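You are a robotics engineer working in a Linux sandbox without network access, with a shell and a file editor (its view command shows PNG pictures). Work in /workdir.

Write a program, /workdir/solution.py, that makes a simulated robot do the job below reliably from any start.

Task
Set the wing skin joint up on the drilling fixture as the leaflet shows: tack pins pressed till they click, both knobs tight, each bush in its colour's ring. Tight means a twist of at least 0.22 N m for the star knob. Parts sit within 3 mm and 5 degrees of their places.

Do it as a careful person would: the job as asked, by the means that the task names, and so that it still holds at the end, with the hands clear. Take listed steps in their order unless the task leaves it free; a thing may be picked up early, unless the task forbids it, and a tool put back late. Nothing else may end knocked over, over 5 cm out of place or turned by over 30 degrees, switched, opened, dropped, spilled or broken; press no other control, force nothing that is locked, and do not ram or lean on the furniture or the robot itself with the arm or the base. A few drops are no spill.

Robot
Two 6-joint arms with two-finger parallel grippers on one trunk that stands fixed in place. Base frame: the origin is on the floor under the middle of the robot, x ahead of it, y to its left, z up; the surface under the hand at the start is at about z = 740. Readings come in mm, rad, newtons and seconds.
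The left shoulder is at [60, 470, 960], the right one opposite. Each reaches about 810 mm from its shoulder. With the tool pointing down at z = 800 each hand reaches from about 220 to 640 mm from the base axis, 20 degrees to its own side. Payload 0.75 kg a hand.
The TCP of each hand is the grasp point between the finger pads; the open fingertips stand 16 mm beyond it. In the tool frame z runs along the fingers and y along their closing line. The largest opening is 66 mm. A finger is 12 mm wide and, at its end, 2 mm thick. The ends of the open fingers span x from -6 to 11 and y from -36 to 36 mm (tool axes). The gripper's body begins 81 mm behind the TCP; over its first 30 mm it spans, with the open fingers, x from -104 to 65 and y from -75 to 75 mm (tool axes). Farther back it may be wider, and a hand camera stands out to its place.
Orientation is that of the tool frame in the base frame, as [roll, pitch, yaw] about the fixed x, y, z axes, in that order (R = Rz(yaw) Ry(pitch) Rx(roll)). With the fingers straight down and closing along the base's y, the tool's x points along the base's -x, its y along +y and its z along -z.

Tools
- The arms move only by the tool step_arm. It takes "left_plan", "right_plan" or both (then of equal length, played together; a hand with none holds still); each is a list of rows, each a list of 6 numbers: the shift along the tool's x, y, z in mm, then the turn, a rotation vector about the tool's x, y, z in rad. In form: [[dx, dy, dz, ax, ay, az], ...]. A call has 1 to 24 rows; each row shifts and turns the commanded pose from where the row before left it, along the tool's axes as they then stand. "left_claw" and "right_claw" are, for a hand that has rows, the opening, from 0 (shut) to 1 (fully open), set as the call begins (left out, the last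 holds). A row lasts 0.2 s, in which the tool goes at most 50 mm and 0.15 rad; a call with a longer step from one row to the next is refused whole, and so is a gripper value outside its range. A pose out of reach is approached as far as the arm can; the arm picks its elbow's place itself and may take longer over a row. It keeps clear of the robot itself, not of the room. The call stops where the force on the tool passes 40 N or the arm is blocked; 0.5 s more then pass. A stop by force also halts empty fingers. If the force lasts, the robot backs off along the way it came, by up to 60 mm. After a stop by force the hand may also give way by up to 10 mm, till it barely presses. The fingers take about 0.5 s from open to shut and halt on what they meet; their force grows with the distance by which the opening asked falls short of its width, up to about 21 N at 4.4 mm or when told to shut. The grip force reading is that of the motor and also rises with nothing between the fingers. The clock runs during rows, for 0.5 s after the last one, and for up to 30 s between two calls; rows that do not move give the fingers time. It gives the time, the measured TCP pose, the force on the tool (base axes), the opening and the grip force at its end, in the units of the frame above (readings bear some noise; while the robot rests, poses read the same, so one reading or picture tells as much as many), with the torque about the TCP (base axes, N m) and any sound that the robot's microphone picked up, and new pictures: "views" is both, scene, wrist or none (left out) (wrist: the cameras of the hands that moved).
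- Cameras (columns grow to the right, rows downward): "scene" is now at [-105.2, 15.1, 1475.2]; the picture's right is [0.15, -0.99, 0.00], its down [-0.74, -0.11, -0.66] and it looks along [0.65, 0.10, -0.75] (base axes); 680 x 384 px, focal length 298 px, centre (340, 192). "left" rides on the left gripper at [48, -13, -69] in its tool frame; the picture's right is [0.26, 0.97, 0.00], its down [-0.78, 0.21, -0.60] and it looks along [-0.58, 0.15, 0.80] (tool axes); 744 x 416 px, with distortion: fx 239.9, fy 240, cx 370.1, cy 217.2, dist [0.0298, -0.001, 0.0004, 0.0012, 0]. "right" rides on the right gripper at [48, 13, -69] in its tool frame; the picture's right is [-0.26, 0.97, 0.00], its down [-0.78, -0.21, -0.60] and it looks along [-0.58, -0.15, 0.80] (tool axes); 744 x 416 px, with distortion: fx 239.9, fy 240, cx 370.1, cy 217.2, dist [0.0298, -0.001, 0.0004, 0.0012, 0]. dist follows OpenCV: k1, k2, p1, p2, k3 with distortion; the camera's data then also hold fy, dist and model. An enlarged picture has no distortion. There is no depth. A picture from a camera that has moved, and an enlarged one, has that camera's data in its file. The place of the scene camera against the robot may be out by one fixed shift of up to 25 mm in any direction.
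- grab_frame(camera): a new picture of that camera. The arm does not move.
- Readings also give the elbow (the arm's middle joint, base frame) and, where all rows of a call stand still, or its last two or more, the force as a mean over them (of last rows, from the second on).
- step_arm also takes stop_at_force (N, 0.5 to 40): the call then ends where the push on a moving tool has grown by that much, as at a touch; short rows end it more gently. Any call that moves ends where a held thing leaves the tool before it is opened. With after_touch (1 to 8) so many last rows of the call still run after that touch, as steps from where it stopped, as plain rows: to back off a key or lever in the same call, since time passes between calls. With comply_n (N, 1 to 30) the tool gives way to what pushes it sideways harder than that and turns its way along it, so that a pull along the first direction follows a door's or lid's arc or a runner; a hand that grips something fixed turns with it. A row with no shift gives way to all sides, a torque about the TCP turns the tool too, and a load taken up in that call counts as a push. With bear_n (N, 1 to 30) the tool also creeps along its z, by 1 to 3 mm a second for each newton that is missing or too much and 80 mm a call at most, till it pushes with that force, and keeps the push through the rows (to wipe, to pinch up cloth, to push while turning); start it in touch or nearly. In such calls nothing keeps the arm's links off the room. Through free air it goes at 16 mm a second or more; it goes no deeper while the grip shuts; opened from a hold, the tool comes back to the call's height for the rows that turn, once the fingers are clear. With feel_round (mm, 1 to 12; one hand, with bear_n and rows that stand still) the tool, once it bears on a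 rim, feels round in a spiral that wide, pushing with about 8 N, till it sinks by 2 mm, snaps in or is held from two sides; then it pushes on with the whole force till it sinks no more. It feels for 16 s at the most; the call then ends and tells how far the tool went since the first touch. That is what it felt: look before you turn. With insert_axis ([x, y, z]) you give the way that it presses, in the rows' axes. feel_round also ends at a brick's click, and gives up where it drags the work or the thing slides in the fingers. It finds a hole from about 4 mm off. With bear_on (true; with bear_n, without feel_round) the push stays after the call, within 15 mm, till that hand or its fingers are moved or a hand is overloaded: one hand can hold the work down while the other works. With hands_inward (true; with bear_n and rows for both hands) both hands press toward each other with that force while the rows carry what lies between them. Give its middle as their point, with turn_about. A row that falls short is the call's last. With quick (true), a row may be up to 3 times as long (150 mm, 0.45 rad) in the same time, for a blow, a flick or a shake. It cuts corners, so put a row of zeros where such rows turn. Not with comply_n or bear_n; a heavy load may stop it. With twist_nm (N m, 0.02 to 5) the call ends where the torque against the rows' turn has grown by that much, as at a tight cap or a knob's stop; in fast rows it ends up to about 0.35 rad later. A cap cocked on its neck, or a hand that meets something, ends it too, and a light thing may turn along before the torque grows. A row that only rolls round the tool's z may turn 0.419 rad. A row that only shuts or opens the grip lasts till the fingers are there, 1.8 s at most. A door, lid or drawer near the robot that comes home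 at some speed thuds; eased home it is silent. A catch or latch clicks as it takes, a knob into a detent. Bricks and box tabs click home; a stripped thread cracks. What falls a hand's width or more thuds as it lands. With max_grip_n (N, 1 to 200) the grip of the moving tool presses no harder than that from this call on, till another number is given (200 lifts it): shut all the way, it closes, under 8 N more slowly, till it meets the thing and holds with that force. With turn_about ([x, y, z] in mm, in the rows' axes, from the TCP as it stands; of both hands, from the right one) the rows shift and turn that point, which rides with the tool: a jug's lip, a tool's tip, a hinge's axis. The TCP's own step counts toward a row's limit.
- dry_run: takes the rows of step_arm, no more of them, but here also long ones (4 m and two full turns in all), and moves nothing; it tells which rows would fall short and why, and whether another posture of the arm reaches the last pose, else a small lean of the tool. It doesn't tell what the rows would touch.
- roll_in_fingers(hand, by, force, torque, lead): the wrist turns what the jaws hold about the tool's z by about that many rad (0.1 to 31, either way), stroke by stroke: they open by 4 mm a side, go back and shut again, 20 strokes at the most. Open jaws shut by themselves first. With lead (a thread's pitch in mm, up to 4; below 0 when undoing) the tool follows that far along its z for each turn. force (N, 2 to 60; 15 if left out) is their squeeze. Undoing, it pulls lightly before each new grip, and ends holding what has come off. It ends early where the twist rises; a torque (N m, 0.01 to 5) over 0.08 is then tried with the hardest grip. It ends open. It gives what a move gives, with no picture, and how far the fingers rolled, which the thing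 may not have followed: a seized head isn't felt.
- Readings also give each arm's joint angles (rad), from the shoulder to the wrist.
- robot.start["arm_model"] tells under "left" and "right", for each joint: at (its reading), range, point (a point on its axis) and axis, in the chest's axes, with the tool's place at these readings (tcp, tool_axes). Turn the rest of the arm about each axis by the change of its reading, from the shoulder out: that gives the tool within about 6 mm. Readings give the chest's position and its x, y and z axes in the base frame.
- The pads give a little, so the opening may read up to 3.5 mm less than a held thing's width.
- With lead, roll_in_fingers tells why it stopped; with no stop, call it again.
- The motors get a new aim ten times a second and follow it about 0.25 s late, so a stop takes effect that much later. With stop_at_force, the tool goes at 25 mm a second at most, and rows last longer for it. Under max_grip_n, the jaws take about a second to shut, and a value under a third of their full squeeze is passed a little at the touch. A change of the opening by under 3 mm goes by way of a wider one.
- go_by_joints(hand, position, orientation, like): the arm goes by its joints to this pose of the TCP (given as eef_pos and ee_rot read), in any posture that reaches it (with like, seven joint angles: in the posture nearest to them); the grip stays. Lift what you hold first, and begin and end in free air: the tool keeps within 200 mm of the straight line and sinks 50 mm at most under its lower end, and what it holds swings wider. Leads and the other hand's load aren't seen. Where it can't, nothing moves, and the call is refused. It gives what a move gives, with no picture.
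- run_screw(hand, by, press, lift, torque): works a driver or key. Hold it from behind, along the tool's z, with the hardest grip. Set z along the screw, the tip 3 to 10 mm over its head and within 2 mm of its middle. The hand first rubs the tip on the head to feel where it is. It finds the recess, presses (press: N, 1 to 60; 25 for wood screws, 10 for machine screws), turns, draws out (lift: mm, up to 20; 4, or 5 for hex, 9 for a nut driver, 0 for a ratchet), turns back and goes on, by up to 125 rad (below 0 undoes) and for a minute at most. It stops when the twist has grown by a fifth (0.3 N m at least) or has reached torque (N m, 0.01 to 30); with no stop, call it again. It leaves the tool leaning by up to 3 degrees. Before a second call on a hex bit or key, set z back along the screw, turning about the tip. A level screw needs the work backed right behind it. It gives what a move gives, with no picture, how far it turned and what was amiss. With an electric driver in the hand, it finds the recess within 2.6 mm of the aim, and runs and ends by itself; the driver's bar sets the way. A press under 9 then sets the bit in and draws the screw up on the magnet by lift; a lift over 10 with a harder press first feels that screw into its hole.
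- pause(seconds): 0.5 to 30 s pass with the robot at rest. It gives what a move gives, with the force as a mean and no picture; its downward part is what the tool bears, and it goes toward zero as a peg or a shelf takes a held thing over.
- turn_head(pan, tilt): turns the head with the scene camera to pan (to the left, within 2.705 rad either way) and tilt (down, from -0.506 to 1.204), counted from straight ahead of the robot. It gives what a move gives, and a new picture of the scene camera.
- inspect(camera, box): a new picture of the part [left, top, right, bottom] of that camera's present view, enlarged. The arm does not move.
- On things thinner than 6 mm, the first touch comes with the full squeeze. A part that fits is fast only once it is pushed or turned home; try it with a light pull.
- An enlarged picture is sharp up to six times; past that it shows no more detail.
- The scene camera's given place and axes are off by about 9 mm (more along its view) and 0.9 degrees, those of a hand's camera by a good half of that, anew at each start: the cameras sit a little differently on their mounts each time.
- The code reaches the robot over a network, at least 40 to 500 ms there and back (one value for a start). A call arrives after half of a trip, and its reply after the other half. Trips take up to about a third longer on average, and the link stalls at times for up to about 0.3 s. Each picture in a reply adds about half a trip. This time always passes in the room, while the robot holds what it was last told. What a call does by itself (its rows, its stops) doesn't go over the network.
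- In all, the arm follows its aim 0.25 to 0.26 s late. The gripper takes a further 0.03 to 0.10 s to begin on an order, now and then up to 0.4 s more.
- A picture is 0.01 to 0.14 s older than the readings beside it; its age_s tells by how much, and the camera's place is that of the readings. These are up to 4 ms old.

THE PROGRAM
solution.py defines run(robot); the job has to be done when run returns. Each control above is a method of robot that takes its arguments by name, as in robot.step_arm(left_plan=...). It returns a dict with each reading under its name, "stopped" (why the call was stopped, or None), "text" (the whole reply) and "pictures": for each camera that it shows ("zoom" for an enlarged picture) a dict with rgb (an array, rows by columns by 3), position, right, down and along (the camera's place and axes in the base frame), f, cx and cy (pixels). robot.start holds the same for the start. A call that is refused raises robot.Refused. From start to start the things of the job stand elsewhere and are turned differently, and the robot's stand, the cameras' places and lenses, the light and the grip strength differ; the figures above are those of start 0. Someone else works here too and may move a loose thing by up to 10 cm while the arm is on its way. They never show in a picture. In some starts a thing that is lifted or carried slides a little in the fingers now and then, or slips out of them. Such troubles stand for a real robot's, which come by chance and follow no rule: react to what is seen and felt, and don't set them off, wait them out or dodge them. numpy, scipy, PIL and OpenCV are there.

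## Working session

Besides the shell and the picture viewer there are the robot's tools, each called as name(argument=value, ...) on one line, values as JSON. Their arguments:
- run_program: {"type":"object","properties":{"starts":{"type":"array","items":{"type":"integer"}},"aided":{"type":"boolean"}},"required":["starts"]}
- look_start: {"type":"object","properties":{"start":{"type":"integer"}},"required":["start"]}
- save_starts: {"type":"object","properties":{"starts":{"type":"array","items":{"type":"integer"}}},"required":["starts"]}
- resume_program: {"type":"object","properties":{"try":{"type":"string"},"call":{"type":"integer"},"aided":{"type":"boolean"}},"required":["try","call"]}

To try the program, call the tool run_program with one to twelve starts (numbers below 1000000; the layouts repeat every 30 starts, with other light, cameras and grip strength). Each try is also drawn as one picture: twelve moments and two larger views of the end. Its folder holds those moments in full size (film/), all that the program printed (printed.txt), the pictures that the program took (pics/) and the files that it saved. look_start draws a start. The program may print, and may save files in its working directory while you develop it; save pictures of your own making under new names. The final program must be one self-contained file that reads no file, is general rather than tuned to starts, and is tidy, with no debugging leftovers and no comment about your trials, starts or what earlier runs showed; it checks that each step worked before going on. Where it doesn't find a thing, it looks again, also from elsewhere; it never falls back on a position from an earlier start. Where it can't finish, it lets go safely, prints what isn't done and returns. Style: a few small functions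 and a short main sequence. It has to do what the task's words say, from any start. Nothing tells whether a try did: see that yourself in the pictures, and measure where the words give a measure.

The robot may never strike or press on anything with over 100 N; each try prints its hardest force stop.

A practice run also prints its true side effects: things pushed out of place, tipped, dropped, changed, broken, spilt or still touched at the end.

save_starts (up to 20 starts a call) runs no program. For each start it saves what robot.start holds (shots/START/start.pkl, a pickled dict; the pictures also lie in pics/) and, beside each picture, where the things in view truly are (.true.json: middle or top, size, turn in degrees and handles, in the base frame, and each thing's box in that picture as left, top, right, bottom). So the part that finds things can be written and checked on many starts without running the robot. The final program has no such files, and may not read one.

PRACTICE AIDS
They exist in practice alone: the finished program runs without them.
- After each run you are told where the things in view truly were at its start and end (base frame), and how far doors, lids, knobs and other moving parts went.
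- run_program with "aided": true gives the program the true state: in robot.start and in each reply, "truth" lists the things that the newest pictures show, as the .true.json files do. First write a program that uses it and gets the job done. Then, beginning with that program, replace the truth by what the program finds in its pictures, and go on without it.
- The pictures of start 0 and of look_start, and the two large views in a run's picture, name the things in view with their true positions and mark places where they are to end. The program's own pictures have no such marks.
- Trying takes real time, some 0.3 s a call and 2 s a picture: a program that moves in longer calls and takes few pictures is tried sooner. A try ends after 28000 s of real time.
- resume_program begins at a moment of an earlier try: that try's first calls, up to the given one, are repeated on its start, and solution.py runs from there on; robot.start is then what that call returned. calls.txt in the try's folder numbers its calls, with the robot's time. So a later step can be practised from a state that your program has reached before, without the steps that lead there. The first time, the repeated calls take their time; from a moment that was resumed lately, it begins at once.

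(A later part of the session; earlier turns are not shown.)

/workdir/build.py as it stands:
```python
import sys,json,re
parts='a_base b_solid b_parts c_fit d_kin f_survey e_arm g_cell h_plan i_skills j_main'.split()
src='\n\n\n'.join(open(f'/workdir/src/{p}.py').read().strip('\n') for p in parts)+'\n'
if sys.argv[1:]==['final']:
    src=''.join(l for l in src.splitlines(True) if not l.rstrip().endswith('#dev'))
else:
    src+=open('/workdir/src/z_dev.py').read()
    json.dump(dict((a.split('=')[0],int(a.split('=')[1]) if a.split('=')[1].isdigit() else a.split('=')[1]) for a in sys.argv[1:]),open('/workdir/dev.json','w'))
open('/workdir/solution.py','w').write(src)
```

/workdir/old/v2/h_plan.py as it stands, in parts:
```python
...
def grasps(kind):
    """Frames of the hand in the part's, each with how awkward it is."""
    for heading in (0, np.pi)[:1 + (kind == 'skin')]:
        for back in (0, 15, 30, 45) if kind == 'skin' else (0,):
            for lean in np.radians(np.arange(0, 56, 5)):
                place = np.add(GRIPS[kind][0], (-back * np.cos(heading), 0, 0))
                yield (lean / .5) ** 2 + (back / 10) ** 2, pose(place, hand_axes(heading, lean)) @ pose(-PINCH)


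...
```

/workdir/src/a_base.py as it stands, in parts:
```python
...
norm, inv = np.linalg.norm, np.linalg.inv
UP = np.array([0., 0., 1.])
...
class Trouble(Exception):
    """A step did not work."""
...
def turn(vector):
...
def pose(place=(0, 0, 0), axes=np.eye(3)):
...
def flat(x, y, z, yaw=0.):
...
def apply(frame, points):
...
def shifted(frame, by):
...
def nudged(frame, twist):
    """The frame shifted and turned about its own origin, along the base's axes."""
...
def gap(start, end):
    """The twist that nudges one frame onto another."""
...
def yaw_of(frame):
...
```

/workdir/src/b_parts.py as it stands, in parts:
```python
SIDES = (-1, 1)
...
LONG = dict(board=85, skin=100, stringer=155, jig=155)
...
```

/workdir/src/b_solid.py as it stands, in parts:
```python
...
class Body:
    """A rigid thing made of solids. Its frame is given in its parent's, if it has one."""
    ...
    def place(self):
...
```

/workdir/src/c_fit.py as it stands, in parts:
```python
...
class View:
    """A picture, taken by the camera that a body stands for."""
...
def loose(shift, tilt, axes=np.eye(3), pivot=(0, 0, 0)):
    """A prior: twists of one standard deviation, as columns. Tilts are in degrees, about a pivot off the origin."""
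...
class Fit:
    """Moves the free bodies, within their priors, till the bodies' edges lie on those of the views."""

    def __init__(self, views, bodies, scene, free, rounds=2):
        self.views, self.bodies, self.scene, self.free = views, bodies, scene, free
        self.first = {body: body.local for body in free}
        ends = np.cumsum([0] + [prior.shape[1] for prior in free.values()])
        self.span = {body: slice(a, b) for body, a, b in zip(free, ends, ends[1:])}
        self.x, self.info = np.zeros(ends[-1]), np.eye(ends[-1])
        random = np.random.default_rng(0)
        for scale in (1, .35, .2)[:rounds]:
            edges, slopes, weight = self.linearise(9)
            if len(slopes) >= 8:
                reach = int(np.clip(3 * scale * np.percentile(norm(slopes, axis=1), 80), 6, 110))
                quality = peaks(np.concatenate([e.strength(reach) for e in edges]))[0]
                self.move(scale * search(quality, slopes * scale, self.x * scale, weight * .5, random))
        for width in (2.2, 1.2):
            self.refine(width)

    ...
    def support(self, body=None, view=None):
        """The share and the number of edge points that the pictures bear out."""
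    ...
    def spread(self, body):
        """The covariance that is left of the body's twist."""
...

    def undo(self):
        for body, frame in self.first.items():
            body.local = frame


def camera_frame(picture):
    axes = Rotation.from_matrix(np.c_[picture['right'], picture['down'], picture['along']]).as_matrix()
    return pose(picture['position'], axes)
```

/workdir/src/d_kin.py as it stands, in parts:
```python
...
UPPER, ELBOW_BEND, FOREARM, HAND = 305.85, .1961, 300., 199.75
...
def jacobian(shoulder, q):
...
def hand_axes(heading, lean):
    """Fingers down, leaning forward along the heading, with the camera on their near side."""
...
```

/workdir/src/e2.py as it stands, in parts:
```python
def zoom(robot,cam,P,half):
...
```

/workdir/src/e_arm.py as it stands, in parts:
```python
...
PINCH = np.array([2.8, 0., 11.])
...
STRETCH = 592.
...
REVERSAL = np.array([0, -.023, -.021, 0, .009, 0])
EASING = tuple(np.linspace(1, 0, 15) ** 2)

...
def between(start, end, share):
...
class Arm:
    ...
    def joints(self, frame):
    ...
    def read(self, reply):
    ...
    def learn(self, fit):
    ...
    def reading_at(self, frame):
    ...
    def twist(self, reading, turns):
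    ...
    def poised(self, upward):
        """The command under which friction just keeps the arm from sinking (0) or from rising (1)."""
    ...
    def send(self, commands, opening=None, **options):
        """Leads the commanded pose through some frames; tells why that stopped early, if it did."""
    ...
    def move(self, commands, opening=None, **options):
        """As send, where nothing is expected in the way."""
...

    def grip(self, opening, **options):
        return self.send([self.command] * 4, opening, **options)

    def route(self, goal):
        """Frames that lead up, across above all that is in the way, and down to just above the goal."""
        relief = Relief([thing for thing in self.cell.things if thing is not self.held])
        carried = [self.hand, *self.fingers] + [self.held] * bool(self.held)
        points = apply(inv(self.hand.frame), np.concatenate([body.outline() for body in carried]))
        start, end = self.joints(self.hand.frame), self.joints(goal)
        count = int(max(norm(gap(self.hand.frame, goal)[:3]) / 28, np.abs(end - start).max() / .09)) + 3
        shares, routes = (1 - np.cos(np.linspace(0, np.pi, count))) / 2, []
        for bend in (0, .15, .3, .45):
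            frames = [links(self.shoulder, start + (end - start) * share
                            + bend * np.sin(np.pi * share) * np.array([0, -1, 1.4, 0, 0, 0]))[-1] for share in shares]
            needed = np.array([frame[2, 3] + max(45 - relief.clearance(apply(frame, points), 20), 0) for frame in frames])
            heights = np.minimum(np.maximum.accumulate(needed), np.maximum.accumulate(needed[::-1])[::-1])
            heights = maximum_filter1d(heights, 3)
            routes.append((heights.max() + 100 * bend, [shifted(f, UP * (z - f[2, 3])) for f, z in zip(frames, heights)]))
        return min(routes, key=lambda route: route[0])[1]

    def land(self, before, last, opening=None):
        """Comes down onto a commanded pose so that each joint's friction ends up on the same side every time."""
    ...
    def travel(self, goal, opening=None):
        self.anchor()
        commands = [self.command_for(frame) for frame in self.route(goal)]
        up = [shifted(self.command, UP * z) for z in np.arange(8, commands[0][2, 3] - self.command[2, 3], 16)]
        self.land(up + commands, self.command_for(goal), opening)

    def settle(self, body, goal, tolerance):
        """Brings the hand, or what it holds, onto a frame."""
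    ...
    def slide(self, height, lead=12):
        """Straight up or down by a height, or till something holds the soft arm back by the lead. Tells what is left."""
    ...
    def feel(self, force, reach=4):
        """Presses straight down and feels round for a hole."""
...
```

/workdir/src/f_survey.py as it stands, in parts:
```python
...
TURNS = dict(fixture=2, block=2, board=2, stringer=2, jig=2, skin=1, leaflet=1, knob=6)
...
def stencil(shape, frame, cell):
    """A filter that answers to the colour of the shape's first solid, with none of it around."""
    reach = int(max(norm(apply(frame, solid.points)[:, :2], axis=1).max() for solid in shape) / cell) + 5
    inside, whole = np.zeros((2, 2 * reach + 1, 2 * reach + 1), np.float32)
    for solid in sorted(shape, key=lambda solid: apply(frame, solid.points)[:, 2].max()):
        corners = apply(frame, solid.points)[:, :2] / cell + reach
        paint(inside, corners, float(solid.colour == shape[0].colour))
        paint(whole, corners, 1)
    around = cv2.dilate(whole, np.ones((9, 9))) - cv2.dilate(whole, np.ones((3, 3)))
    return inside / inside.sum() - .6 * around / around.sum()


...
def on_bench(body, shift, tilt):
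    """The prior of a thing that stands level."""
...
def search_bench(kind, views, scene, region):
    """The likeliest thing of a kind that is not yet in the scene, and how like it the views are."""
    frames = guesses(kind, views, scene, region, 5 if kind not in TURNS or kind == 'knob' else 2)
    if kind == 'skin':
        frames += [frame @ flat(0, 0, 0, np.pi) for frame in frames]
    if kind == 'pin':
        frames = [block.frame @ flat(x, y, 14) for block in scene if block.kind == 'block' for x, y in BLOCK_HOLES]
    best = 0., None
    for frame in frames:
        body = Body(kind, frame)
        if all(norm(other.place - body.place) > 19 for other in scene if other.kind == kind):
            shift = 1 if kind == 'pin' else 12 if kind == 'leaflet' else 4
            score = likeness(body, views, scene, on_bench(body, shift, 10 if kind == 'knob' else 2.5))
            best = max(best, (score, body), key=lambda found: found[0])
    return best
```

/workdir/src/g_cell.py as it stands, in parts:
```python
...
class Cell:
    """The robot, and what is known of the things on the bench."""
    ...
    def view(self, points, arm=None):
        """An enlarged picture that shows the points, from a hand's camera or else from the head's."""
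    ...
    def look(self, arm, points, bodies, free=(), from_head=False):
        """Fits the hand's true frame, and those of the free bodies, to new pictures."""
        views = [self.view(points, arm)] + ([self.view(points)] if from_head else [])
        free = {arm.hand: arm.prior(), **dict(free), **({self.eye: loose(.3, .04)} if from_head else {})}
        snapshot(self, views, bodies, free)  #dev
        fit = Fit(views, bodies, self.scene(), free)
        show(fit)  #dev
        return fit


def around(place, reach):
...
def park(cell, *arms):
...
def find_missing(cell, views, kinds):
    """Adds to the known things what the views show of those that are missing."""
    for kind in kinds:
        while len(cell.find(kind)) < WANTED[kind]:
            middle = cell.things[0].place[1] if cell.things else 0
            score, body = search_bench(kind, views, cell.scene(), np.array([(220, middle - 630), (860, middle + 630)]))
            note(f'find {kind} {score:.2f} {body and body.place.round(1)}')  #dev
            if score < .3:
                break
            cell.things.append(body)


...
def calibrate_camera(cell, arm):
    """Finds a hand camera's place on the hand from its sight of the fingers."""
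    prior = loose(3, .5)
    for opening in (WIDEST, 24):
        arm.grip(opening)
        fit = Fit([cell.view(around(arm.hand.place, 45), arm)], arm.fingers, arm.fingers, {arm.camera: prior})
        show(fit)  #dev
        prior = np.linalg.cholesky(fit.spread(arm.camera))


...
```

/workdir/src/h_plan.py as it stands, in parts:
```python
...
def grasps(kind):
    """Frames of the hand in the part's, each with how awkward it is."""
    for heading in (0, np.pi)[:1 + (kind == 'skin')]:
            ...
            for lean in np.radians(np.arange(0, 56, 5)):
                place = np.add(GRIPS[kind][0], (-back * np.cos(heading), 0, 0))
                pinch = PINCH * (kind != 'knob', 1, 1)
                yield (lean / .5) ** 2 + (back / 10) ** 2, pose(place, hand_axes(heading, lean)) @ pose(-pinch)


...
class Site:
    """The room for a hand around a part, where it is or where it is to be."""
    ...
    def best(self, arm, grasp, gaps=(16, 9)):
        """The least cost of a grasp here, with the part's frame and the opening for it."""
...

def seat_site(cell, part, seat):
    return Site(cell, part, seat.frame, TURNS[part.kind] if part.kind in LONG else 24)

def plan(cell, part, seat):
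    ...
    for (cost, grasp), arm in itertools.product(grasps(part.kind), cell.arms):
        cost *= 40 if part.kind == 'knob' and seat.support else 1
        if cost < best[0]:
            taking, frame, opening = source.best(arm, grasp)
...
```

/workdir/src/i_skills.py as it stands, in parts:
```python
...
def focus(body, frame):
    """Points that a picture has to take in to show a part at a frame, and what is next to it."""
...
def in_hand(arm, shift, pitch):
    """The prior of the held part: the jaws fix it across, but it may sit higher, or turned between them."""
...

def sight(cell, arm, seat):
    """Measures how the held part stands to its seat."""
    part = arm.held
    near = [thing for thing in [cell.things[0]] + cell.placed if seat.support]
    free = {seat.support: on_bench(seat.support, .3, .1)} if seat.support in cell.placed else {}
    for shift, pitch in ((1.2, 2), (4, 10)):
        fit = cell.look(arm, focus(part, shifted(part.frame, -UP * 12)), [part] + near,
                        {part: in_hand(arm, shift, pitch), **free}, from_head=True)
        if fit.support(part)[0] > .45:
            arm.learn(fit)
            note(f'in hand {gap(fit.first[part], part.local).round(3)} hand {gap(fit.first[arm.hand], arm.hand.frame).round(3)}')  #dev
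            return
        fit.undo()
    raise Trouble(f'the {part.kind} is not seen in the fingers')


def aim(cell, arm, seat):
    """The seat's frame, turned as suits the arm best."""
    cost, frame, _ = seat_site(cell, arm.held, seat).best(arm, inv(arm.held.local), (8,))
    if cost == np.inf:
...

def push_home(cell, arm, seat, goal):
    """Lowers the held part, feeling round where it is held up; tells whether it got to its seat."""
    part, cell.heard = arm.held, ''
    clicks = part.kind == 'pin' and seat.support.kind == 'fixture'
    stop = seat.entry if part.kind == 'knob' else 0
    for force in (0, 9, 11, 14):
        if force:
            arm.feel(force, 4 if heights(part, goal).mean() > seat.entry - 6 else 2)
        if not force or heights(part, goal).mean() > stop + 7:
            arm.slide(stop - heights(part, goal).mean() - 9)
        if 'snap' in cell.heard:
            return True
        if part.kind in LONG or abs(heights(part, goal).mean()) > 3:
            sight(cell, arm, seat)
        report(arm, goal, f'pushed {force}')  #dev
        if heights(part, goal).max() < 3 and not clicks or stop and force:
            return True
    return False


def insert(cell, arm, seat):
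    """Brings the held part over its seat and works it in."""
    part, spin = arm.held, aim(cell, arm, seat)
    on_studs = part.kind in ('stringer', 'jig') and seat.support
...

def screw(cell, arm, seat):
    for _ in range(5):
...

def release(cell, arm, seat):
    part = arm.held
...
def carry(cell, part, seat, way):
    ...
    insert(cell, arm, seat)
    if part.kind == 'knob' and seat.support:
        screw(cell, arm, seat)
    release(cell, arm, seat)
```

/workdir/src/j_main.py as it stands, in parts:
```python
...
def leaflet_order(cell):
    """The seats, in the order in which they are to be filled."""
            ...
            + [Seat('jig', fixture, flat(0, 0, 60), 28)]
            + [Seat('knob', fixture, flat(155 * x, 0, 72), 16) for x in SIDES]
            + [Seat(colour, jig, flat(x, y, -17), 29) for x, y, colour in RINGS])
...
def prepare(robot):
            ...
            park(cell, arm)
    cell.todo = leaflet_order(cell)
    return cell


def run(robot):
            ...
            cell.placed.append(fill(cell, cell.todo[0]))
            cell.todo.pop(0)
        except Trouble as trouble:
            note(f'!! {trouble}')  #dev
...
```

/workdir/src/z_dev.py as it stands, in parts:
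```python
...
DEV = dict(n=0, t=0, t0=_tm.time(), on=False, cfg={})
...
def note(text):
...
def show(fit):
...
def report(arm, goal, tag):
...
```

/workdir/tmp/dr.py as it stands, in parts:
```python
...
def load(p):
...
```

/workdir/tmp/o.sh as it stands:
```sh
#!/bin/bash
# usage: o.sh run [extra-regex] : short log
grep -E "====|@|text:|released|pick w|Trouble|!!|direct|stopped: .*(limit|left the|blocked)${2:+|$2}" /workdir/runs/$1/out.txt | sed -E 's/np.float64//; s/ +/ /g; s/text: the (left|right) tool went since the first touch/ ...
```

View /workdir/tmp/a.png

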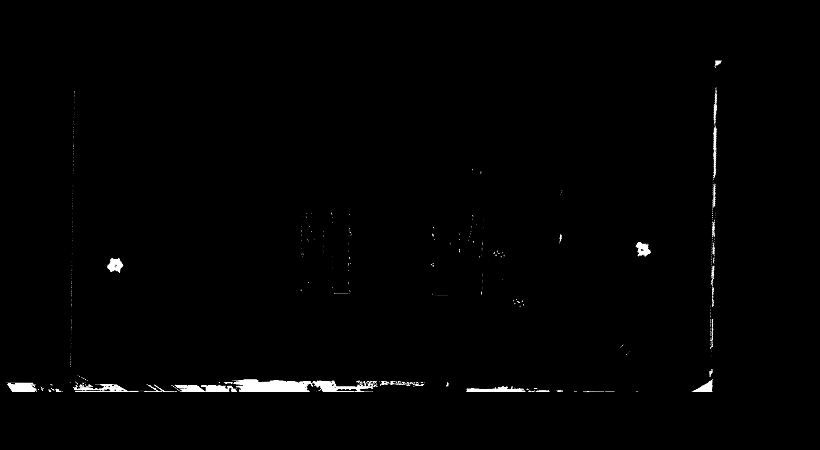

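```bash
cd /workdir && for s in 3 4; do bash tmp/o.sh 025_start$s | sed -n '/==== stringer/,/==== pin/p;/==== jig/,$p' | cut -c1-110; done; cat runs/025_start[1345]/out.txt | grep -E "look (pin|spacer|knob|blue|yellow|white|jig|skin|board|stringer) " | awk '{split($6,a,"/"); k=$5; if (k=="blue"||k=="yellow"||k=="white") k="bush"; s[k]=s[k]" "a[1]} END {for (k in s) print k, s[k]}' | sed 's/ 0\./ ./g' | cut -c1-500
```

```text
 140 361 284 ==== stringer [305. 45. 740.] -> [492. 41. 772.] cost 2.1 ('left', (25.0), 20)
 148 379 293 pick width 3.8 miss [ 0.139 1.2 0.509 0.003 -0.008 0.002]
 151 384 295 stopped: stopped in row 1 (left hand): the held thing left the tool; the commanded pose is now th
 151 384 295 !! the left arm stopped: stopped in row 1 (left hand): the held thing left the tool; the commande
 160 398 308 ==== stringer [302. 44. 740.] -> [492. 41. 772.] cost 2.1 ('left', (25.0), 20)
 167 422 318 pick width 3.8 miss [ 2.728 -0.894 1.43 0.001 -0.005 0.002]
 179 457 341 went: [0.4, -0.6, -5.2]
 181 457 343 @ felt s -0.7 l [-0.4 -1.1] z [45.2 46.2] roll -0.30 -0.00 F [-0. 1.5 0.6]
 192 475 360 @ pushed 0 s -0.2 l [-0.6 -1. ] z [-0.2 -0.4] roll 0.00 0.00 F [2.6 2.7 6.7]
 196 482 366 released stringer off [ 0.522 -0.623 -0.379 -0.004 0.005 -0.001]
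 196 482 367 direct inf stop-over 1.5
 196 482 367 ==== pin [ 414. -368. 754.] -> [395. -68. 746.] cost 0.2 ('right', (1.0), 28.8)
 439 1062 763 ==== jig [ 458. -215. 740.] -> [327. 1. 740.] cost 0.2 ('right', (1.0), 66.0)
 448 1089 777 pick width 57.8 miss [ 1.032 1.135 0.177 -0. -0.003 0.003]
 459 1108 797 @ pushed 0 s -2.8 l [-0.2 -0.1] z [-1.5 -1.7] roll -0.00 0.00 F [-14.8 9.9 13.2]
 463 1114 802 released jig off [ 0.25 -1.958 -0.358 -0.001 0.001 -0.002]
 463 1114 802 ==== jig [327. 1. 740.] -> [492. 41. 800.] cost 1.8 ('left', (25.0), 66.0)
 474 1153 823 pick width 57.9 miss [0.442 1.9 0.582 0.002 0.001 0. ]
 488 1200 868 went: [0.6, 1.8, -2.3]
 490 1200 871 @ felt s -0.1 l [-0.3 -1.2] z [22.8 21.8] roll -0.34 0.00 F [-14.3 -2.5 8.7]
 500 1214 892 @ pushed 0 s 1.0 l [-0.1 -0.9] z [11.8 11.1] roll 0.00 0.00 F [-0.7 10.7 18.5]
 501 1234 910 went: [0.1, 3.3, -6.0]
 503 1234 914 @ pushed 9 s 1.0 l [-0.1 -1.2] z [12. 11.2] roll 0.00 0.00 F [ 3.4 14.2 6.9]
 504 1244 923 went: [-0.5, 0.8, -8.2]
 508 1244 931 @ pushed 11 s 1.0 l [-0. -0.5] z [12.4 12. ] roll -0.06 0.00 F [1. 1.1 0.7]
 509 1254 942 went: [0.0, -2.2, -6.8]
 511 1254 947 @ pushed 14 s -0.4 l [ 0.2 -0.3] z [ 5.6 11.2] roll -0.04 -0.02 F [-0.6 -1.8 2.4]
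 524 1294 991 went: [0.2, -0.7, -6.3]
 526 1294 995 @ felt s -0.7 l [-1.9 -3.4] z [13.6 14.1] roll -0.12 -0.00 F [2.2 2.1 1.1]
 532 1304 1017 @ pushed 0 s -0.5 l [-0.4 -0.7] z [11.1 13.7] roll 0.04 -0.01 F [ 1.5 0.4 13.5]
 533 1323 1050 went: [-0.1, 0.0, 0.7]
 536 1325 1058 @ pushed 9 s 0.3 l [-0.7 0.8] z [17.4 10.2] roll -0.00 0.02 F [-0.9 -2.4 16.2]
 537 1344 1097 went: [0.2, 1.3, 0.1]
 540 1346 1105 @ pushed 11 s -0.4 l [-0.8 0. ] z [16.9 10.7] roll -0.02 0.02 F [23.1 19.5 20.8]
 541 1364 1140 went: [-0.1, 2.5, 0.2]
 544 1366 1148 @ pushed 14 s -0.3 l [-0.9 -0.2] z [18.1 10.3] roll -0.04 0.03 F [11.6 3.5 22.5]
 548 1376 1157 !! the jig does not go in
 560 1396 1178 !! no jig is to be seen
 563 1396 1186 !! no jig is to be seen
 143 356 282 ==== stringer [356. 18. 740.] -> [506. 28. 772.] cost 1.8 ('left', (25.0), 20)
 150 372 290 pick width 3.5 miss [ 1.249 -0.239 0.417 -0.007 -0.001 0.004]
 160 402 310 went: [1.6, 0.1, -9.5]
 162 402 313 @ felt s -0.6 l [-0.9 -0.5] z [45.8 47. ] roll -0.31 -0.00 F [ 4.3 3.4 -1.8]
 173 420 328 @ pushed 0 s -0.3 l [-0.5 -0.9] z [ 0.1 -0.3] roll 0.00 0.00 F [3.3 2.3 7.9]
 177 426 332 released stringer off [ 0.436 -0.741 -0.49 -0.002 0.005 -0.001]
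 177 426 335 direct inf stop-over 0.4
 177 426 335 ==== spacer [ 386. -370. 740.] -> [341. -12. 740.] cost 0.4 ('right', (1.0), 38)
 187 458 349 pick width 20.9 miss [ 0.33 0.727 1.03 -0.003 -0.004 0.004]
 198 475 364 @ pushed 0 s 0.5 l [-1.4 -1.4] z [-3. -3.] roll -0.01 -0.01 F [-5.2 -2.3 13.9]
 202 481 369 released spacer off [ 0.569 -0.718 -2.431 0.004 -0.009 0. ]
 202 481 369 ==== pin [ 454. -335. 754.] -> [341. -12. 746.] cost 0.2 ('right', (1.0), 28.8)
 440 1036 738 ==== jig [ 477. -211. 740.] -> [341. -12. 740.] cost 0.9 ('right', (15.0), 66.0)
 445 1053 747 !! the jig is not where it was
 453 1067 759 direct 10.1 stop-over 2.1
 453 1067 759 ==== jig [ 411. -225. 740.] -> [341. -12. 740.] cost 0.3 ('right', (1.0), 66.0)
 459 1085 768 pick width 57.8 miss [-0.281 0.05 -1.073 -0.001 0.002 -0.004]
 470 1107 788 @ pushed 0 s 1.6 l [-0.2 -0.9] z [-0.9 -1.9] roll -0.00 0.00 F [-8.9 4.1 13. ]
 474 1113 793 released jig off [ 0.426 2.727 -0.298 0.001 -0. -0.002]
 474 1113 793 ==== jig [341. -12. 740.] -> [506. 28. 800.] cost 1.8 ('left', (25.0), 66.0)
 490 1172 826 pick width 57.8 miss [-0.911 3.221 0.533 -0.001 -0.004 0.004]
 503 1218 868 went: [0.7, 0.1, -1.6]
 505 1218 871 @ felt s -0.8 l [-0.8 -0.8] z [21.7 21.7] roll -0.29 -0.00 F [17.1 19.5 10.7]
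 511 1227 885 @ pushed 0 s -0.8 l [-0.5 -1.3] z [11.6 10.9] roll 0.01 0.00 F [16.1 21.7 18. ]
 512 1246 905 went: [0.0, -0.4, -0.3]
 515 1248 911 @ pushed 9 s -0.8 l [-0.5 -1.3] z [11.6 10.9] roll -0.01 0.00 F [-0.1 2.7 17.2]
 516 1262 925 went: [-0.8, 1.1, -6.1]
 518 1262 929 @ pushed 11 s 0.5 l [-0.2 -1.3] z [ 0.3 11. ] roll -0.04 -0.03 F [-2.2 -3.4 1.4]
 519 1281 958 went: [-0.1, -0.2, -0.4]
 521 1281 962 @ pushed 14 s -0.1 l [-0.1 -1.4] z [ 0.3 11. ] roll -0.05 -0.03 F [-10.2 -8.6 6.8]
 524 1288 971 !! the jig does not go in
 535 1308 989 !! no jig is to be seen
 538 1308 997 !! no jig is to be seen
 541 1308 1005 !! no jig is to be seen
spacer  .76 .76 .74 .79 .78 .74 .87 .85 .73 .83 .88 .78 .78 .88 .78 .67 .78 .67 .75 .74 .77 .75 .75 .83 .89 .70 .77 .80 .87 .75 .83 .84 .74 .70 .77 .78 .82 .74 .84 .23 .33 .20 .22
board  1.00 .24 .23 .19 .16 1.00 .98 .98 .99 .98 1.00 .98 .98 .98 1.00 .97 .96 .98 1.00 .98 .99 .97 .98
bush  .87 .72 .82 .85 .80 .88 .73 .86 .85 .94 .94 .92 .70 .74 .81 .88 .67 .74 .72 .79 .80 .95 .72 .75 .93
pin  .89 .80 .81 .98 .85 .78 .84 .90 .80 .85 .89 .67 .73 .86 .90 .81 .79 .84 .94 .65 .75 .80 .92 .75 .76 .93 .83 .79 .92 .87 .81 .76 .93 .77 .56 .89 .93 .80 .66 .83 .91 .67 .78 .95 .88 .74 .88 .92 .76 .67 .79 .89 .75 .84 .91 .67 .53 .81 .94 .82 .77 .84 .96 .67 .76 .92 .93 .26 .26 .34 .31 .93 .16 .23 .31 .36 .95 .27 .27
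knob  .60 .63 .60 .61 .09 .60 .65 .63 .63 .72
jig  .98 .96 .99 .98 .97 .94 .94 .92 .92 .92 .97 .98 .98 .99 .98 .97 .96 .94 .15 .94 .92 .33 .92 .93 .92 .61 .92 .90 .91 .92 .08 .99 .98 .98 .98 .97 .95 .94 .93 .92 .92 .91
skin  .83 .94 .94 .99 .91 .92 .95 1.00 .94 .94 .89 1.00 .99 .93 .94 .91 .96 .91 .95 .94 .93 .98 .85 .93 .94 .92 .98 .85 .91 .91 1.00 .91 .90 .99 .92 .94 .93 .92 .95 .89 .95 .93 .90 .98
stringer  .87 .92 .89 .95 .93 .71 .69 .94 .90 .92 .90 .80 .91 .89 .91 .93 .81 .88 .88 .91 .93
```

```bash
cd /workdir && cat > tmp/x2.py <<'E'
exec(open('/workdir/tmp/base.py').read())
def log(run):
    f=open(f'runs/{run}/log.pkl','rb'); L={}
    try:
        while 1:
            e=pickle.load(f); L[e[3]]=e
    except EOFError: return L
for run in ('025_start1','025_start3','025_start4'):
  L=log(run)
  for k,name in enumerate(('left','right')):
    D=[];T=[]
    for f in sorted(glob.glob(f'runs/{run}/dbg/*.pkl')):
        n=int(f[-8:-4]); cell=pickle.load(open(f,'rb'))[0]; a=cell.arms[k]
        while L[n][0]=='inspect': n-=1
        if a.lost or name+'_plan' not in L[n][1]: continue
        r=L[n][2]; q=a.joints(a.reading); J=jacobian(a.shoulder,q); J[:3]/=1000
        D.append(a.joints(a.command)-q); T.append(J.T@np.r_[r[name+'_ft_force'],r[name+'_wrist_torque']])
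    D=np.array(D);T=np.array(T)
    print(run,name,len(D))
    P=[np.polyfit(D[:,j],-T[:,j],1) for j in range(6)]
    print('  K',np.array([p[0] for p in P]).round(1),'zero',np.array([-p[1]/p[0] for p in P]).round(4),'corr',np.array([np.corrcoef(D[:,j],-T[:,j])[0,1] for j in range(6)]).round(2),'\n  med tau',np.median(-T,0).round(2),'sd',T.std(0).round(2))
E
OMP_NUM_THREADS=1 python tmp/x2.py
```

```text
025_start1 left 44
  K [-32.1 161.5 119.4  -1.2  18.    0.7] zero [-0.017 -0.02  -0.009 -0.064  0.001  0.01 ] corr [-0.19  0.87  0.71 -0.09  0.14  0.15] 
  med tau [-0.35  1.33  0.92 -0.08  0.03 -0.  ] sd [0.29 2.45 1.31 0.19 0.79 0.06]
025_start1 right 54
  K [  1.9 157.  119.9 -10.8  48.1   6.5] zero [ 0.094 -0.021 -0.013 -0.009 -0.005  0.003] corr [ 0.01  0.92  0.62 -0.27  0.28  0.69] 
  med tau [-0.25  1.43  1.15 -0.08  0.24 -0.04] sd [0.41 2.43 1.56 0.21 0.86 0.07]
025_start3 left 30
  K [ 51.8 196.9 113.   -5.8  36.5   2.4] zero [ 0.001 -0.019 -0.013 -0.01  -0.008  0.002] corr [ 0.3   0.92  0.71 -0.24  0.42  0.43] 
  med tau [-0.38  1.78  1.48 -0.04  0.28  0.01] sd [0.32 2.11 1.2  0.18 0.54 0.05]
025_start3 right 27
  K [ -1.2 167.   63.8 -13.2  64.8   4.7] zero [-0.211 -0.018 -0.018 -0.006 -0.002 -0.003] corr [-0.01  0.91  0.49 -0.4   0.43  0.47] 
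  med tau [-0.29  1.66  1.19 -0.07  0.25  0.06] sd [0.25 2.34 1.56 0.15 1.03 0.05]
025_start4 left 33
  K [ 28.3 185.1 153.1  -2.3  34.1   4. ] zero [ 0.006 -0.02  -0.011 -0.036 -0.002  0.003] corr [ 0.11  0.93  0.79 -0.08  0.31  0.51] 
  med tau [-0.25  1.45  1.14 -0.03  0.2  -0.01] sd [0.34 2.69 1.51 0.2  0.84 0.07]
025_start4 right 32
  K [ 20.2 148.3  57.6  -5.8  65.4   0.8] zero [ 0.003 -0.02  -0.014 -0.003 -0.    -0.05 ] corr [ 0.12  0.93  0.35 -0.2   0.53  0.09] 
  med tau [-0.2   1.21  0.58 -0.02  0.08  0.05] sd [0.27 2.48 1.22 0.12 0.72 0.05]
```

```bash
cd /workdir && mkdir -p old/v3 && cp src/* old/v3/ && python - <<'E'
import re
def sub(f,a,b,n=1):
    s=open('src/'+f).read(); assert s.count(a)>=1,(f,a); open('src/'+f,'w').write(s.replace(a,b) if n==0 else s.replace(a,b,n))
sub('c_fit.py',"free, rounds=2):\n        self.views","free, rounds=2, seed=0):\n        self.views")
sub('c_fit.py',"        random = np.random.default_rng(0)\n","        random = np.random.default_rng(seed)\n        self.move(random.standard_normal(len(self.x)) * .8 * bool(seed))\n")
sub('c_fit.py',"""    def undo(self):
        for body, frame in self.first.items():
            body.local = frame
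""","""    def undo(self):
        for body, frame in self.first.items():
            body.local = frame

    def again(self, seed, free=()):
        \"\"\"The better of this fit and one that begins elsewhere, or has other priors.\"\"\"
        last = {body: body.local for body in self.free}
        self.undo()
        other = Fit(self.views, self.bodies, self.scene, {**self.free, **dict(free)}, seed=seed)
        if other.merit() > self.merit():
            return other
        for body, frame in last.items():
            body.local = frame
        return self

    def merit(self):
        return self.support(self.bodies[0])[0] + self.support()[0] - self.x @ self.x / 400
""")
sub('g_cell.py',"""        show(fit)  #dev
        prior = np""","""        for seed in range(1, 9):
            if min(fit.support(finger)[0] for finger in arm.fingers) < .93:
                fit = fit.again(seed)
        show(fit)  #dev
        prior = np""")
sub('f_survey.py',"5 if kind not in TURNS or kind == 'knob' else 2)","14 if kind not in TURNS or kind == 'knob' else 2)")
sub('f_survey.py',"            best = max(best, (score, body), key=lambda found: found[0])\n","            best = max(best, (score, body), key=lambda found: found[0])\n        if best[0] > .6 and kind != 'skin':\n            break\n")
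sub('f_survey.py',"inside / inside.sum() - .6 * around","inside / inside.sum() - .6 * around")
sub('g_cell.py',"[(220, middle - 630)","[(250, middle - 630)")
sub('e_arm.py',"EASING =","STIFFNESS = np.array([160, 165, 120, 45, 50, 7]) * 1e3\nEASING =")
sub('e_arm.py',"""            heights = np.minimum(np.maximum.accumulate(needed), np.maximum.accumulate(needed[::-1])[::-1])
            heights = maximum_filter1d(heights, 3)
""","""            so_far, ahead = np.maximum.accumulate(needed), np.maximum.accumulate(needed[::-1])[::-1]
            ceiling = np.array([self.ceiling(frame) for frame in frames])
            heights = maximum_filter1d(np.minimum(ahead, np.maximum(so_far, ceiling)), 3)
""")
sub('e_arm.py',"""    def route(self, goal):""","""    def ceiling(self, frame):
        \"\"\"How high the hand can go straight up from a frame.\"\"\"
        x, y, z = frame[:3, 3] - HAND * frame[:3, 2] - self.shoulder
        return frame[2, 3] - z + np.sqrt(max(STRETCH ** 2 - x * x - y * y, 0))

    def route(self, goal):""")
sub('e_arm.py',"""        self.land(up + commands, self""","""        self.land(up + commands[:1] + commands, self""")
s=open('src/e_arm.py').read().rstrip('\n')+'''

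    def shake(self, way, upward):
        """Tugs along a way and back, also crosswise, under a steady upward force: that frees what hangs on a narrow ledge."""
        levers, start = jacobian(self.shoulder, self.joints(self.reading))[:3], self.poised(upward > 0)
        tugs = [side * 8 * turn(UP * angle) @ way for angle in (0, .9, -.9, 1.57, 0) for side in SIDES]
        commands = [nudged(start, self.twist(self.reading, (tug + UP * upward) @ levers / STIFFNESS)) for tug in tugs + [0]]
        self.move([between(start, commands[-1], .5), commands[-1]] + [command for command in commands for _ in range(2)])

    def roll(self, angle, rows=23, **options):
        """Turns the hand about its own axis; tells why that stopped early, if it did."""
        return self.send([self.command @ flat(0, 0, 0, angle * (k + 1) / rows) for k in range(rows)], **options)
'''
open('src/e_arm.py','w').write(s)
sub('e_arm.py',"""    def grip(self, opening, **options):
        return self.send([self.command] * 4, opening, **options)""","""    def grip(self, opening, force=200):
        self.send([self.command] * (4 if force > 20 else 7), opening, max_grip_n=force)""")
sub('h_plan.py',"        cost *= 40 if part.kind == 'knob' and seat.support else 1\n","")
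sub('h_plan.py',"""                pinch = PINCH * (kind != 'knob', 1, 1)
""","")
sub('h_plan.py',"pose(-pinch)","pose(-PINCH)")
sub('h_plan.py',"""def seat_site(cell, part, seat):
    return Site(cell, part, seat.frame, TURNS""","""def seat_site(cell, part, seat, above=0):
    return Site(cell, part, shifted(seat.frame, UP * above), TURNS""")
sub('j_main.py',"flat(155 * x, 0, 72), 16)","flat(155 * x, 0, 79), 9)")
s=open('src/i_skills.py').read()
a=s.index('def sight('); b=s.index('def aim(')
s=s[:a]+'''def sight(cell, arm, seat):
    """Measures how the held part stands to its seat."""
    part = arm.held
    near = [thing for thing in [cell.things[0]] + cell.placed if seat.support]
    free = {seat.support: on_bench(seat.support, .3, .1)} if seat.support in cell.placed else {}
    priors = [{part: in_hand(arm, shift, pitch)} for shift, pitch in ((1.2, 2), (4, 10), (4, 10), (9, 14), (9, 14))]
    fit = cell.look(arm, focus(part, shifted(part.frame, -UP * 12)), [part] + near, {**priors[0], **free}, from_head=True)
    for seed, prior in enumerate(priors[1:]):
        if fit.support(part)[0] < (.8 if part.kind in LONG else .55):
            fit = fit.again(seed, prior)
            note(f'again {fit.support(part)}')  #dev
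    if fit.support(part)[0] < .45:
        fit.undo()
        raise Trouble(f'the {part.kind} is not seen in the fingers')
    arm.learn(fit)
    note(f'in hand {gap(fit.first[part], part.local).round(3)} hand {gap(fit.first[arm.hand], arm.hand.frame).round(3)}')  #dev


'''+s[b:]
s=s.replace("seat_site(cell, arm.held, seat).best(arm, inv(arm.held.local), (8,))","seat_site(cell, arm.held, seat, 5).best(arm, inv(arm.held.local), (6,))")
a=s.index('def push_home('); b=s.index('def insert(')
s=s[:a]+'''def push_home(cell, arm, seat, goal):
    """Lowers the held part, working it in where it is held up; tells whether it got to its seat."""
    part, cell.heard = arm.held, ''
    clicks = part.kind == 'pin' and seat.support.kind == 'fixture'
    for force in (0, 9, 10, 11, 12):
        left = heights(part, goal)
        if force and (part.kind in ('stringer', 'jig', 'spacer') and left.max() < seat.entry - 6):
            arm.shake(turn(UP * (force - 9) * .4) @ goal[:3, 1], -force / 2)
        elif force:
            arm.feel(force, 4 if left.mean() > seat.entry - 6 else 2)
        if not force or heights(part, goal).mean() > 7:
            arm.slide(-heights(part, goal).mean() - 9)
        if 'snap' in cell.heard:
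            return True
        if part.kind in LONG or abs(heights(part, goal).mean()) > 3:
            sight(cell, arm, seat)
        report(arm, goal, f'pushed {force}')  #dev
        if heights(part, goal).max() < 3 and not clicks:
            return True
    return False


'''+s[b:]
a=s.index('def screw('); b=s.index('def release(')
s=s[:a]+s[b:]
s=s.replace("""    if part.kind == 'knob' and seat.support:
        screw(cell, arm, seat)
""","")
s=s.rstrip('\n')+'''


def over_knob(arm, knob):
    """The most upright frame in which the hand can grasp a knob and give it half a turn, and how much that leans."""
    x, y, _ = knob.place - arm.shoulder
    for lean in np.arange(0, .3, .02):
        hand = pose(knob.place + UP * 18, hand_axes(np.arctan2(y, x), lean)) @ pose(-PINCH * UP)
        if arm.ceiling(arm.reading_at(hand)) > hand[2, 3] + 10:
            roll = (yaw_of(hand) - yaw_of(knob.frame) + np.pi / 6) % (np.pi / 3) - 2 * np.pi / 3
            return lean, hand @ flat(0, 0, 0, roll)
    return np.inf, None


def knob_height(cell, arm, knob, seat):
    """Measures how far a knob on its stud is above the jig."""
    others = [thing for thing in [cell.things[0]] + cell.placed if thing is not knob]
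    fit = cell.look(arm, focus(knob, knob.frame), [knob] + others, {knob: loose((.4, .4, 2.5), (1, 1, 15))}, from_head=True)
    arm.learn(fit)
    note(f'@ knob {(knob.place - seat.frame[:3, 3] + UP * 7).round(1)} {fit.support(knob)} hand {(apply(arm.hand.frame, PINCH * UP) - knob.place).round(1)}')  #dev
    return knob.place[2] - seat.frame[2, 3] + 7


def tighten(cell, knob, seat):
    arm = min(cell.arms, key=lambda arm: over_knob(arm, knob)[0])
    park(cell, cell.arms[arm.side > 0])
    note(f'==== tighten lean {over_knob(arm, knob)[0]}')  #dev
    arm.travel(shifted(over_knob(arm, knob)[1], UP * 26), 58)
    knob_height(cell, arm, knob, seat)
    hand = over_knob(arm, knob)[1]
    arm.settle(arm.hand, shifted(hand, UP * 18), 1.3)
    arm.slide(hand[2, 3] - arm.hand.place[2])
    def say(tag): note(f'@ {tag} w {arm.width} j6 {arm.angles[6]} M {cell.reply[arm.name + "_wrist_torque"]} F {arm.force} off {gap(hand, arm.hand.frame)[:3].round(1)}')  #dev
    for stroke in range(20):
        first = arm.angles[6]
        arm.grip(0, 8)
        width = arm.width
        stopped = arm.roll(np.pi, twist_nm=.15)
        say(f'stroke {width}')
        if stopped:
            arm.grip(0)
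            tight = arm.roll(.6, twist_nm=.35)
            say('final')
        arm.grip(58)
        arm.roll(first - arm.angles[6] if stopped else -np.pi)
        if stopped or stroke % 3 == 2:
            knob_height(cell, arm, knob, seat)
        if stopped and tight:
            break
    arm.slide(45, 30)
'''
open('src/i_skills.py','w').write(s)
sub('j_main.py',"            cell.todo.pop(0)\n","            seat = cell.todo.pop(0)\n            if seat.kind == 'knob':\n                tighten(cell, cell.placed[-1], seat)\n")
sub('j_main.py',"    cell.todo = leaflet_order(cell)\n","    cell.todo = leaflet_order(cell)\n    cell.todo = [seat for seat in cell.todo if seat.kind in DEV['cfg'].get('only', seat.kind)]  #dev\n")
E
python build.py only=stringer,spacer,jig,knob && cat > tmp/x1.py <<'E'
exec(open('/workdir/tmp/base.py').read())
import json
from PIL import Image
def loadpic(f):
    d=json.load(open(f[:-4]+'.json')); d['rgb']=np.array(Image.open(f).convert('RGB')); return d
class R: pass
r=R(); r.start=pickle.load(open('shots/5/start.pkl','rb')); cell=Cell(r); arm=cell.arms[1]
st=pickle.load(open('runs/025_start5/state0043_19.pkl','rb'))
prior=loose(3,.5)
for n,w in ((14,66.),(16,24.)):
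    for f,s in zip(arm.fingers,SIDES): f.local=pose((0,s*w/2,0))
    fit=Fit([View(loadpic(f'runs/025_start5/pics/0{n}_zoom.png'),arm.camera)],arm.fingers,arm.fingers,{arm.camera:prior})
    for seed in range(1,9):
        print([fit.support(f) for f in arm.fingers],fit.x.round(1))
        if min(fit.support(finger)[0] for finger in arm.fingers) < .93: fit=fit.again(seed)
        else: break
    prior=np.linalg.cholesky(fit.spread(arm.camera))
# knob phase check
k=Body('knob',flat(500,-115,819,.3)); lean,h=over_knob(st.arms[1],k); print(lean,st.arms[1].joints(h).round(2), np.degrees(yaw_of(inv(k.frame)@h)))
k=Body('knob',flat(500,-65,819,1.3)); lean,h=over_knob(st.arms[1],k); print(lean,st.arms[1].joints(h).round(2), np.degrees(yaw_of(inv(k.frame)@h)))
E
OMP_NUM_THREADS=1 python tmp/x1.py
```

```text
[(np.float64(0.9857142857142858), 69), (np.float64(0.8125), 65)] [ 1.2  0.5 -0.3  1.1 -0.5  1.4]
[(np.float64(0.9857142857142858), 69), (np.float64(0.8125), 65)] [ 1.2  0.5 -0.3  1.1 -0.5  1.4]
[(np.float64(0.9857142857142858), 69), (np.float64(0.8125), 65)] [ 1.2  0.5 -0.3  1.1 -0.5  1.4]
[(np.float64(0.9857142857142858), 69), (np.float64(0.8125), 65)] [ 1.2  0.5 -0.3  1.1 -0.5  1.4]
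[(np.float64(1.0), 63), (np.float64(0.9436619718309859), 67)] [ 0.8  1.8  1.7  0.9 -0.2 -0.6]
[(np.float64(0.9852941176470589), 67), (np.float64(1.0), 53)] [ 0.3  0.4 -0.   0.2  0.1 -0.1]
0.0 [ 0.68  0.89  0.87  0.    1.39 -1.19] -90.0
0.12 [ 0.74  0.93  0.79 -0.    1.3  -1.08] -149.82835421607916
```

```bash
cd /workdir && python - <<'E'
def sub(f,a,b,n=1):
    s=open('src/'+f).read(); assert s.count(a)>=1,(f,a); open('src/'+f,'w').write(s.replace(a,b) if n==0 else s.replace(a,b,n))
sub('i_skills.py',"yaw_of(knob.frame) + np.pi / 6) %","yaw_of(knob.frame)) %")
sub('g_cell.py',"""        fit = Fit([cell.view(around(arm.hand.place, 45), arm)], arm.fingers""","""        view = cell.view(around(arm.hand.place, 45), arm)
        view.smooth = np.maximum(view.smooth, 70)
        fit = Fit([view], arm.fingers""")
E
python build.py only=stringer,spacer,jig,knob && cat > tmp/x1.py <<'E'
exec(open('/workdir/tmp/base.py').read())
import json
from PIL import Image
def loadpic(f):
    d=json.load(open(f[:-4]+'.json')); d['rgb']=np.array(Image.open(f).convert('RGB')); return d
class R: pass
for s in (1,3,4,5):
  pics=sorted(glob.glob(f'runs/025_start{s}/pics/*zoom.png'))[:4]
  for k in (0,1):
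   for clip in (0,70):
    r=R(); r.start=pickle.load(open(f'shots/{s}/start.pkl','rb')); cell=Cell(r); arm=cell.arms[k]; c0=arm.camera.local
    prior=loose(3,.5); out=''
    for p,w in zip(pics[2*k:],(66.,24.)):
        for f,sd in zip(arm.fingers,SIDES): f.local=pose((0,sd*w/2,0))
        v=View(loadpic(p),arm.camera); v.smooth=np.maximum(v.smooth,clip)
        fit=Fit([v],arm.fingers,arm.fingers,{arm.camera:prior})
        for seed in range(1,9):
            if min(fit.support(finger)[0] for finger in arm.fingers) < .93: fit=fit.again(seed)
            else: break
        out+=f' {seed} {[round(float(fit.support(f)[0]),2) for f in arm.fingers]}'
        prior=np.linalg.cholesky(fit.spread(arm.camera))
    print(s,k,clip,out,gap(c0,arm.camera.local).round(3))
E
OMP_NUM_THREADS=1 python tmp/x1.py
```

```text
1 0 0  1 [0.99, 0.99] 1 [1.0, 0.99] [ 4.075  0.27   2.405 -0.004 -0.    -0.009]
1 0 70  1 [0.99, 0.94] 1 [1.0, 0.95] [ 4.085  0.214  2.205 -0.004  0.    -0.009]
1 1 0  1 [0.96, 0.99] 8 [0.91, 0.97] [ 2.889  0.067 -2.146  0.001 -0.002  0.005]
1 1 70  1 [0.97, 0.96] 8 [0.71, 0.95] [ 2.938  0.141 -2.468  0.001 -0.003  0.006]
3 0 0  1 [0.97, 1.0] 1 [1.0, 0.99] [ 1.085  0.553 -2.513 -0.002  0.012 -0.011]
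3 0 70  8 [0.92, 0.88] 1 [1.0, 0.95] [ 1.157  0.553 -2.874 -0.002  0.012 -0.011]
3 1 0  1 [1.0, 0.95] 1 [1.0, 0.99] [-3.824 -1.975 -3.402  0.009  0.005  0.004]
3 1 70  8 [1.0, 0.77] 8 [0.92, 0.86] [-3.738 -2.137 -3.854  0.006  0.005  0.004]
4 0 0  1 [1.0, 1.0] 1 [0.96, 0.95] [ 4.259 -6.135 -2.322 -0.008  0.014  0.002]
4 0 70  8 [0.91, 0.94] 8 [0.93, 0.92] [ 4.368 -6.141 -2.686 -0.008  0.013  0.002]
4 1 0  1 [0.99, 0.95] 1 [0.96, 0.99] [ 5.288 -0.404 -2.809 -0.001 -0.009 -0.001]
4 1 70  8 [0.98, 0.88] 8 [0.86, 0.97] [ 5.346 -0.371 -3.024 -0.001 -0.01  -0.   ]
5 0 0  1 [0.96, 0.97] 8 [1.0, 0.92] [-1.41  -1.674  1.411  0.004 -0.001 -0.001]
5 0 70  8 [0.96, 0.93] 8 [1.0, 0.89] [-1.342 -1.662  1.101  0.004 -0.001 -0.   ]
5 1 0  5 [1.0, 0.94] 1 [0.99, 1.0] [-2.326  5.558 -5.256 -0.006 -0.002  0.006]
5 1 70  8 [1.0, 0.9] 8 [0.9, 1.0] [-2.308  5.653 -5.532 -0.006 -0.002  0.007]
```

```bash
cd /workdir && python - <<'E'
def sub(f,a,b,n=1):
    s=open('src/'+f).read(); assert s.count(a)>=1,(f,a); open('src/'+f,'w').write(s.replace(a,b) if n==0 else s.replace(a,b,n))
sub('g_cell.py',"""range(1, 9):
            if min(fit.support(finger)[0] for finger in arm.fingers) < .93:""","""range(1, 7):
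            if fit.support()[0] < .9:""")
E
python build.py only=stringer,spacer,jig,knob
```

```text
(no output)
```

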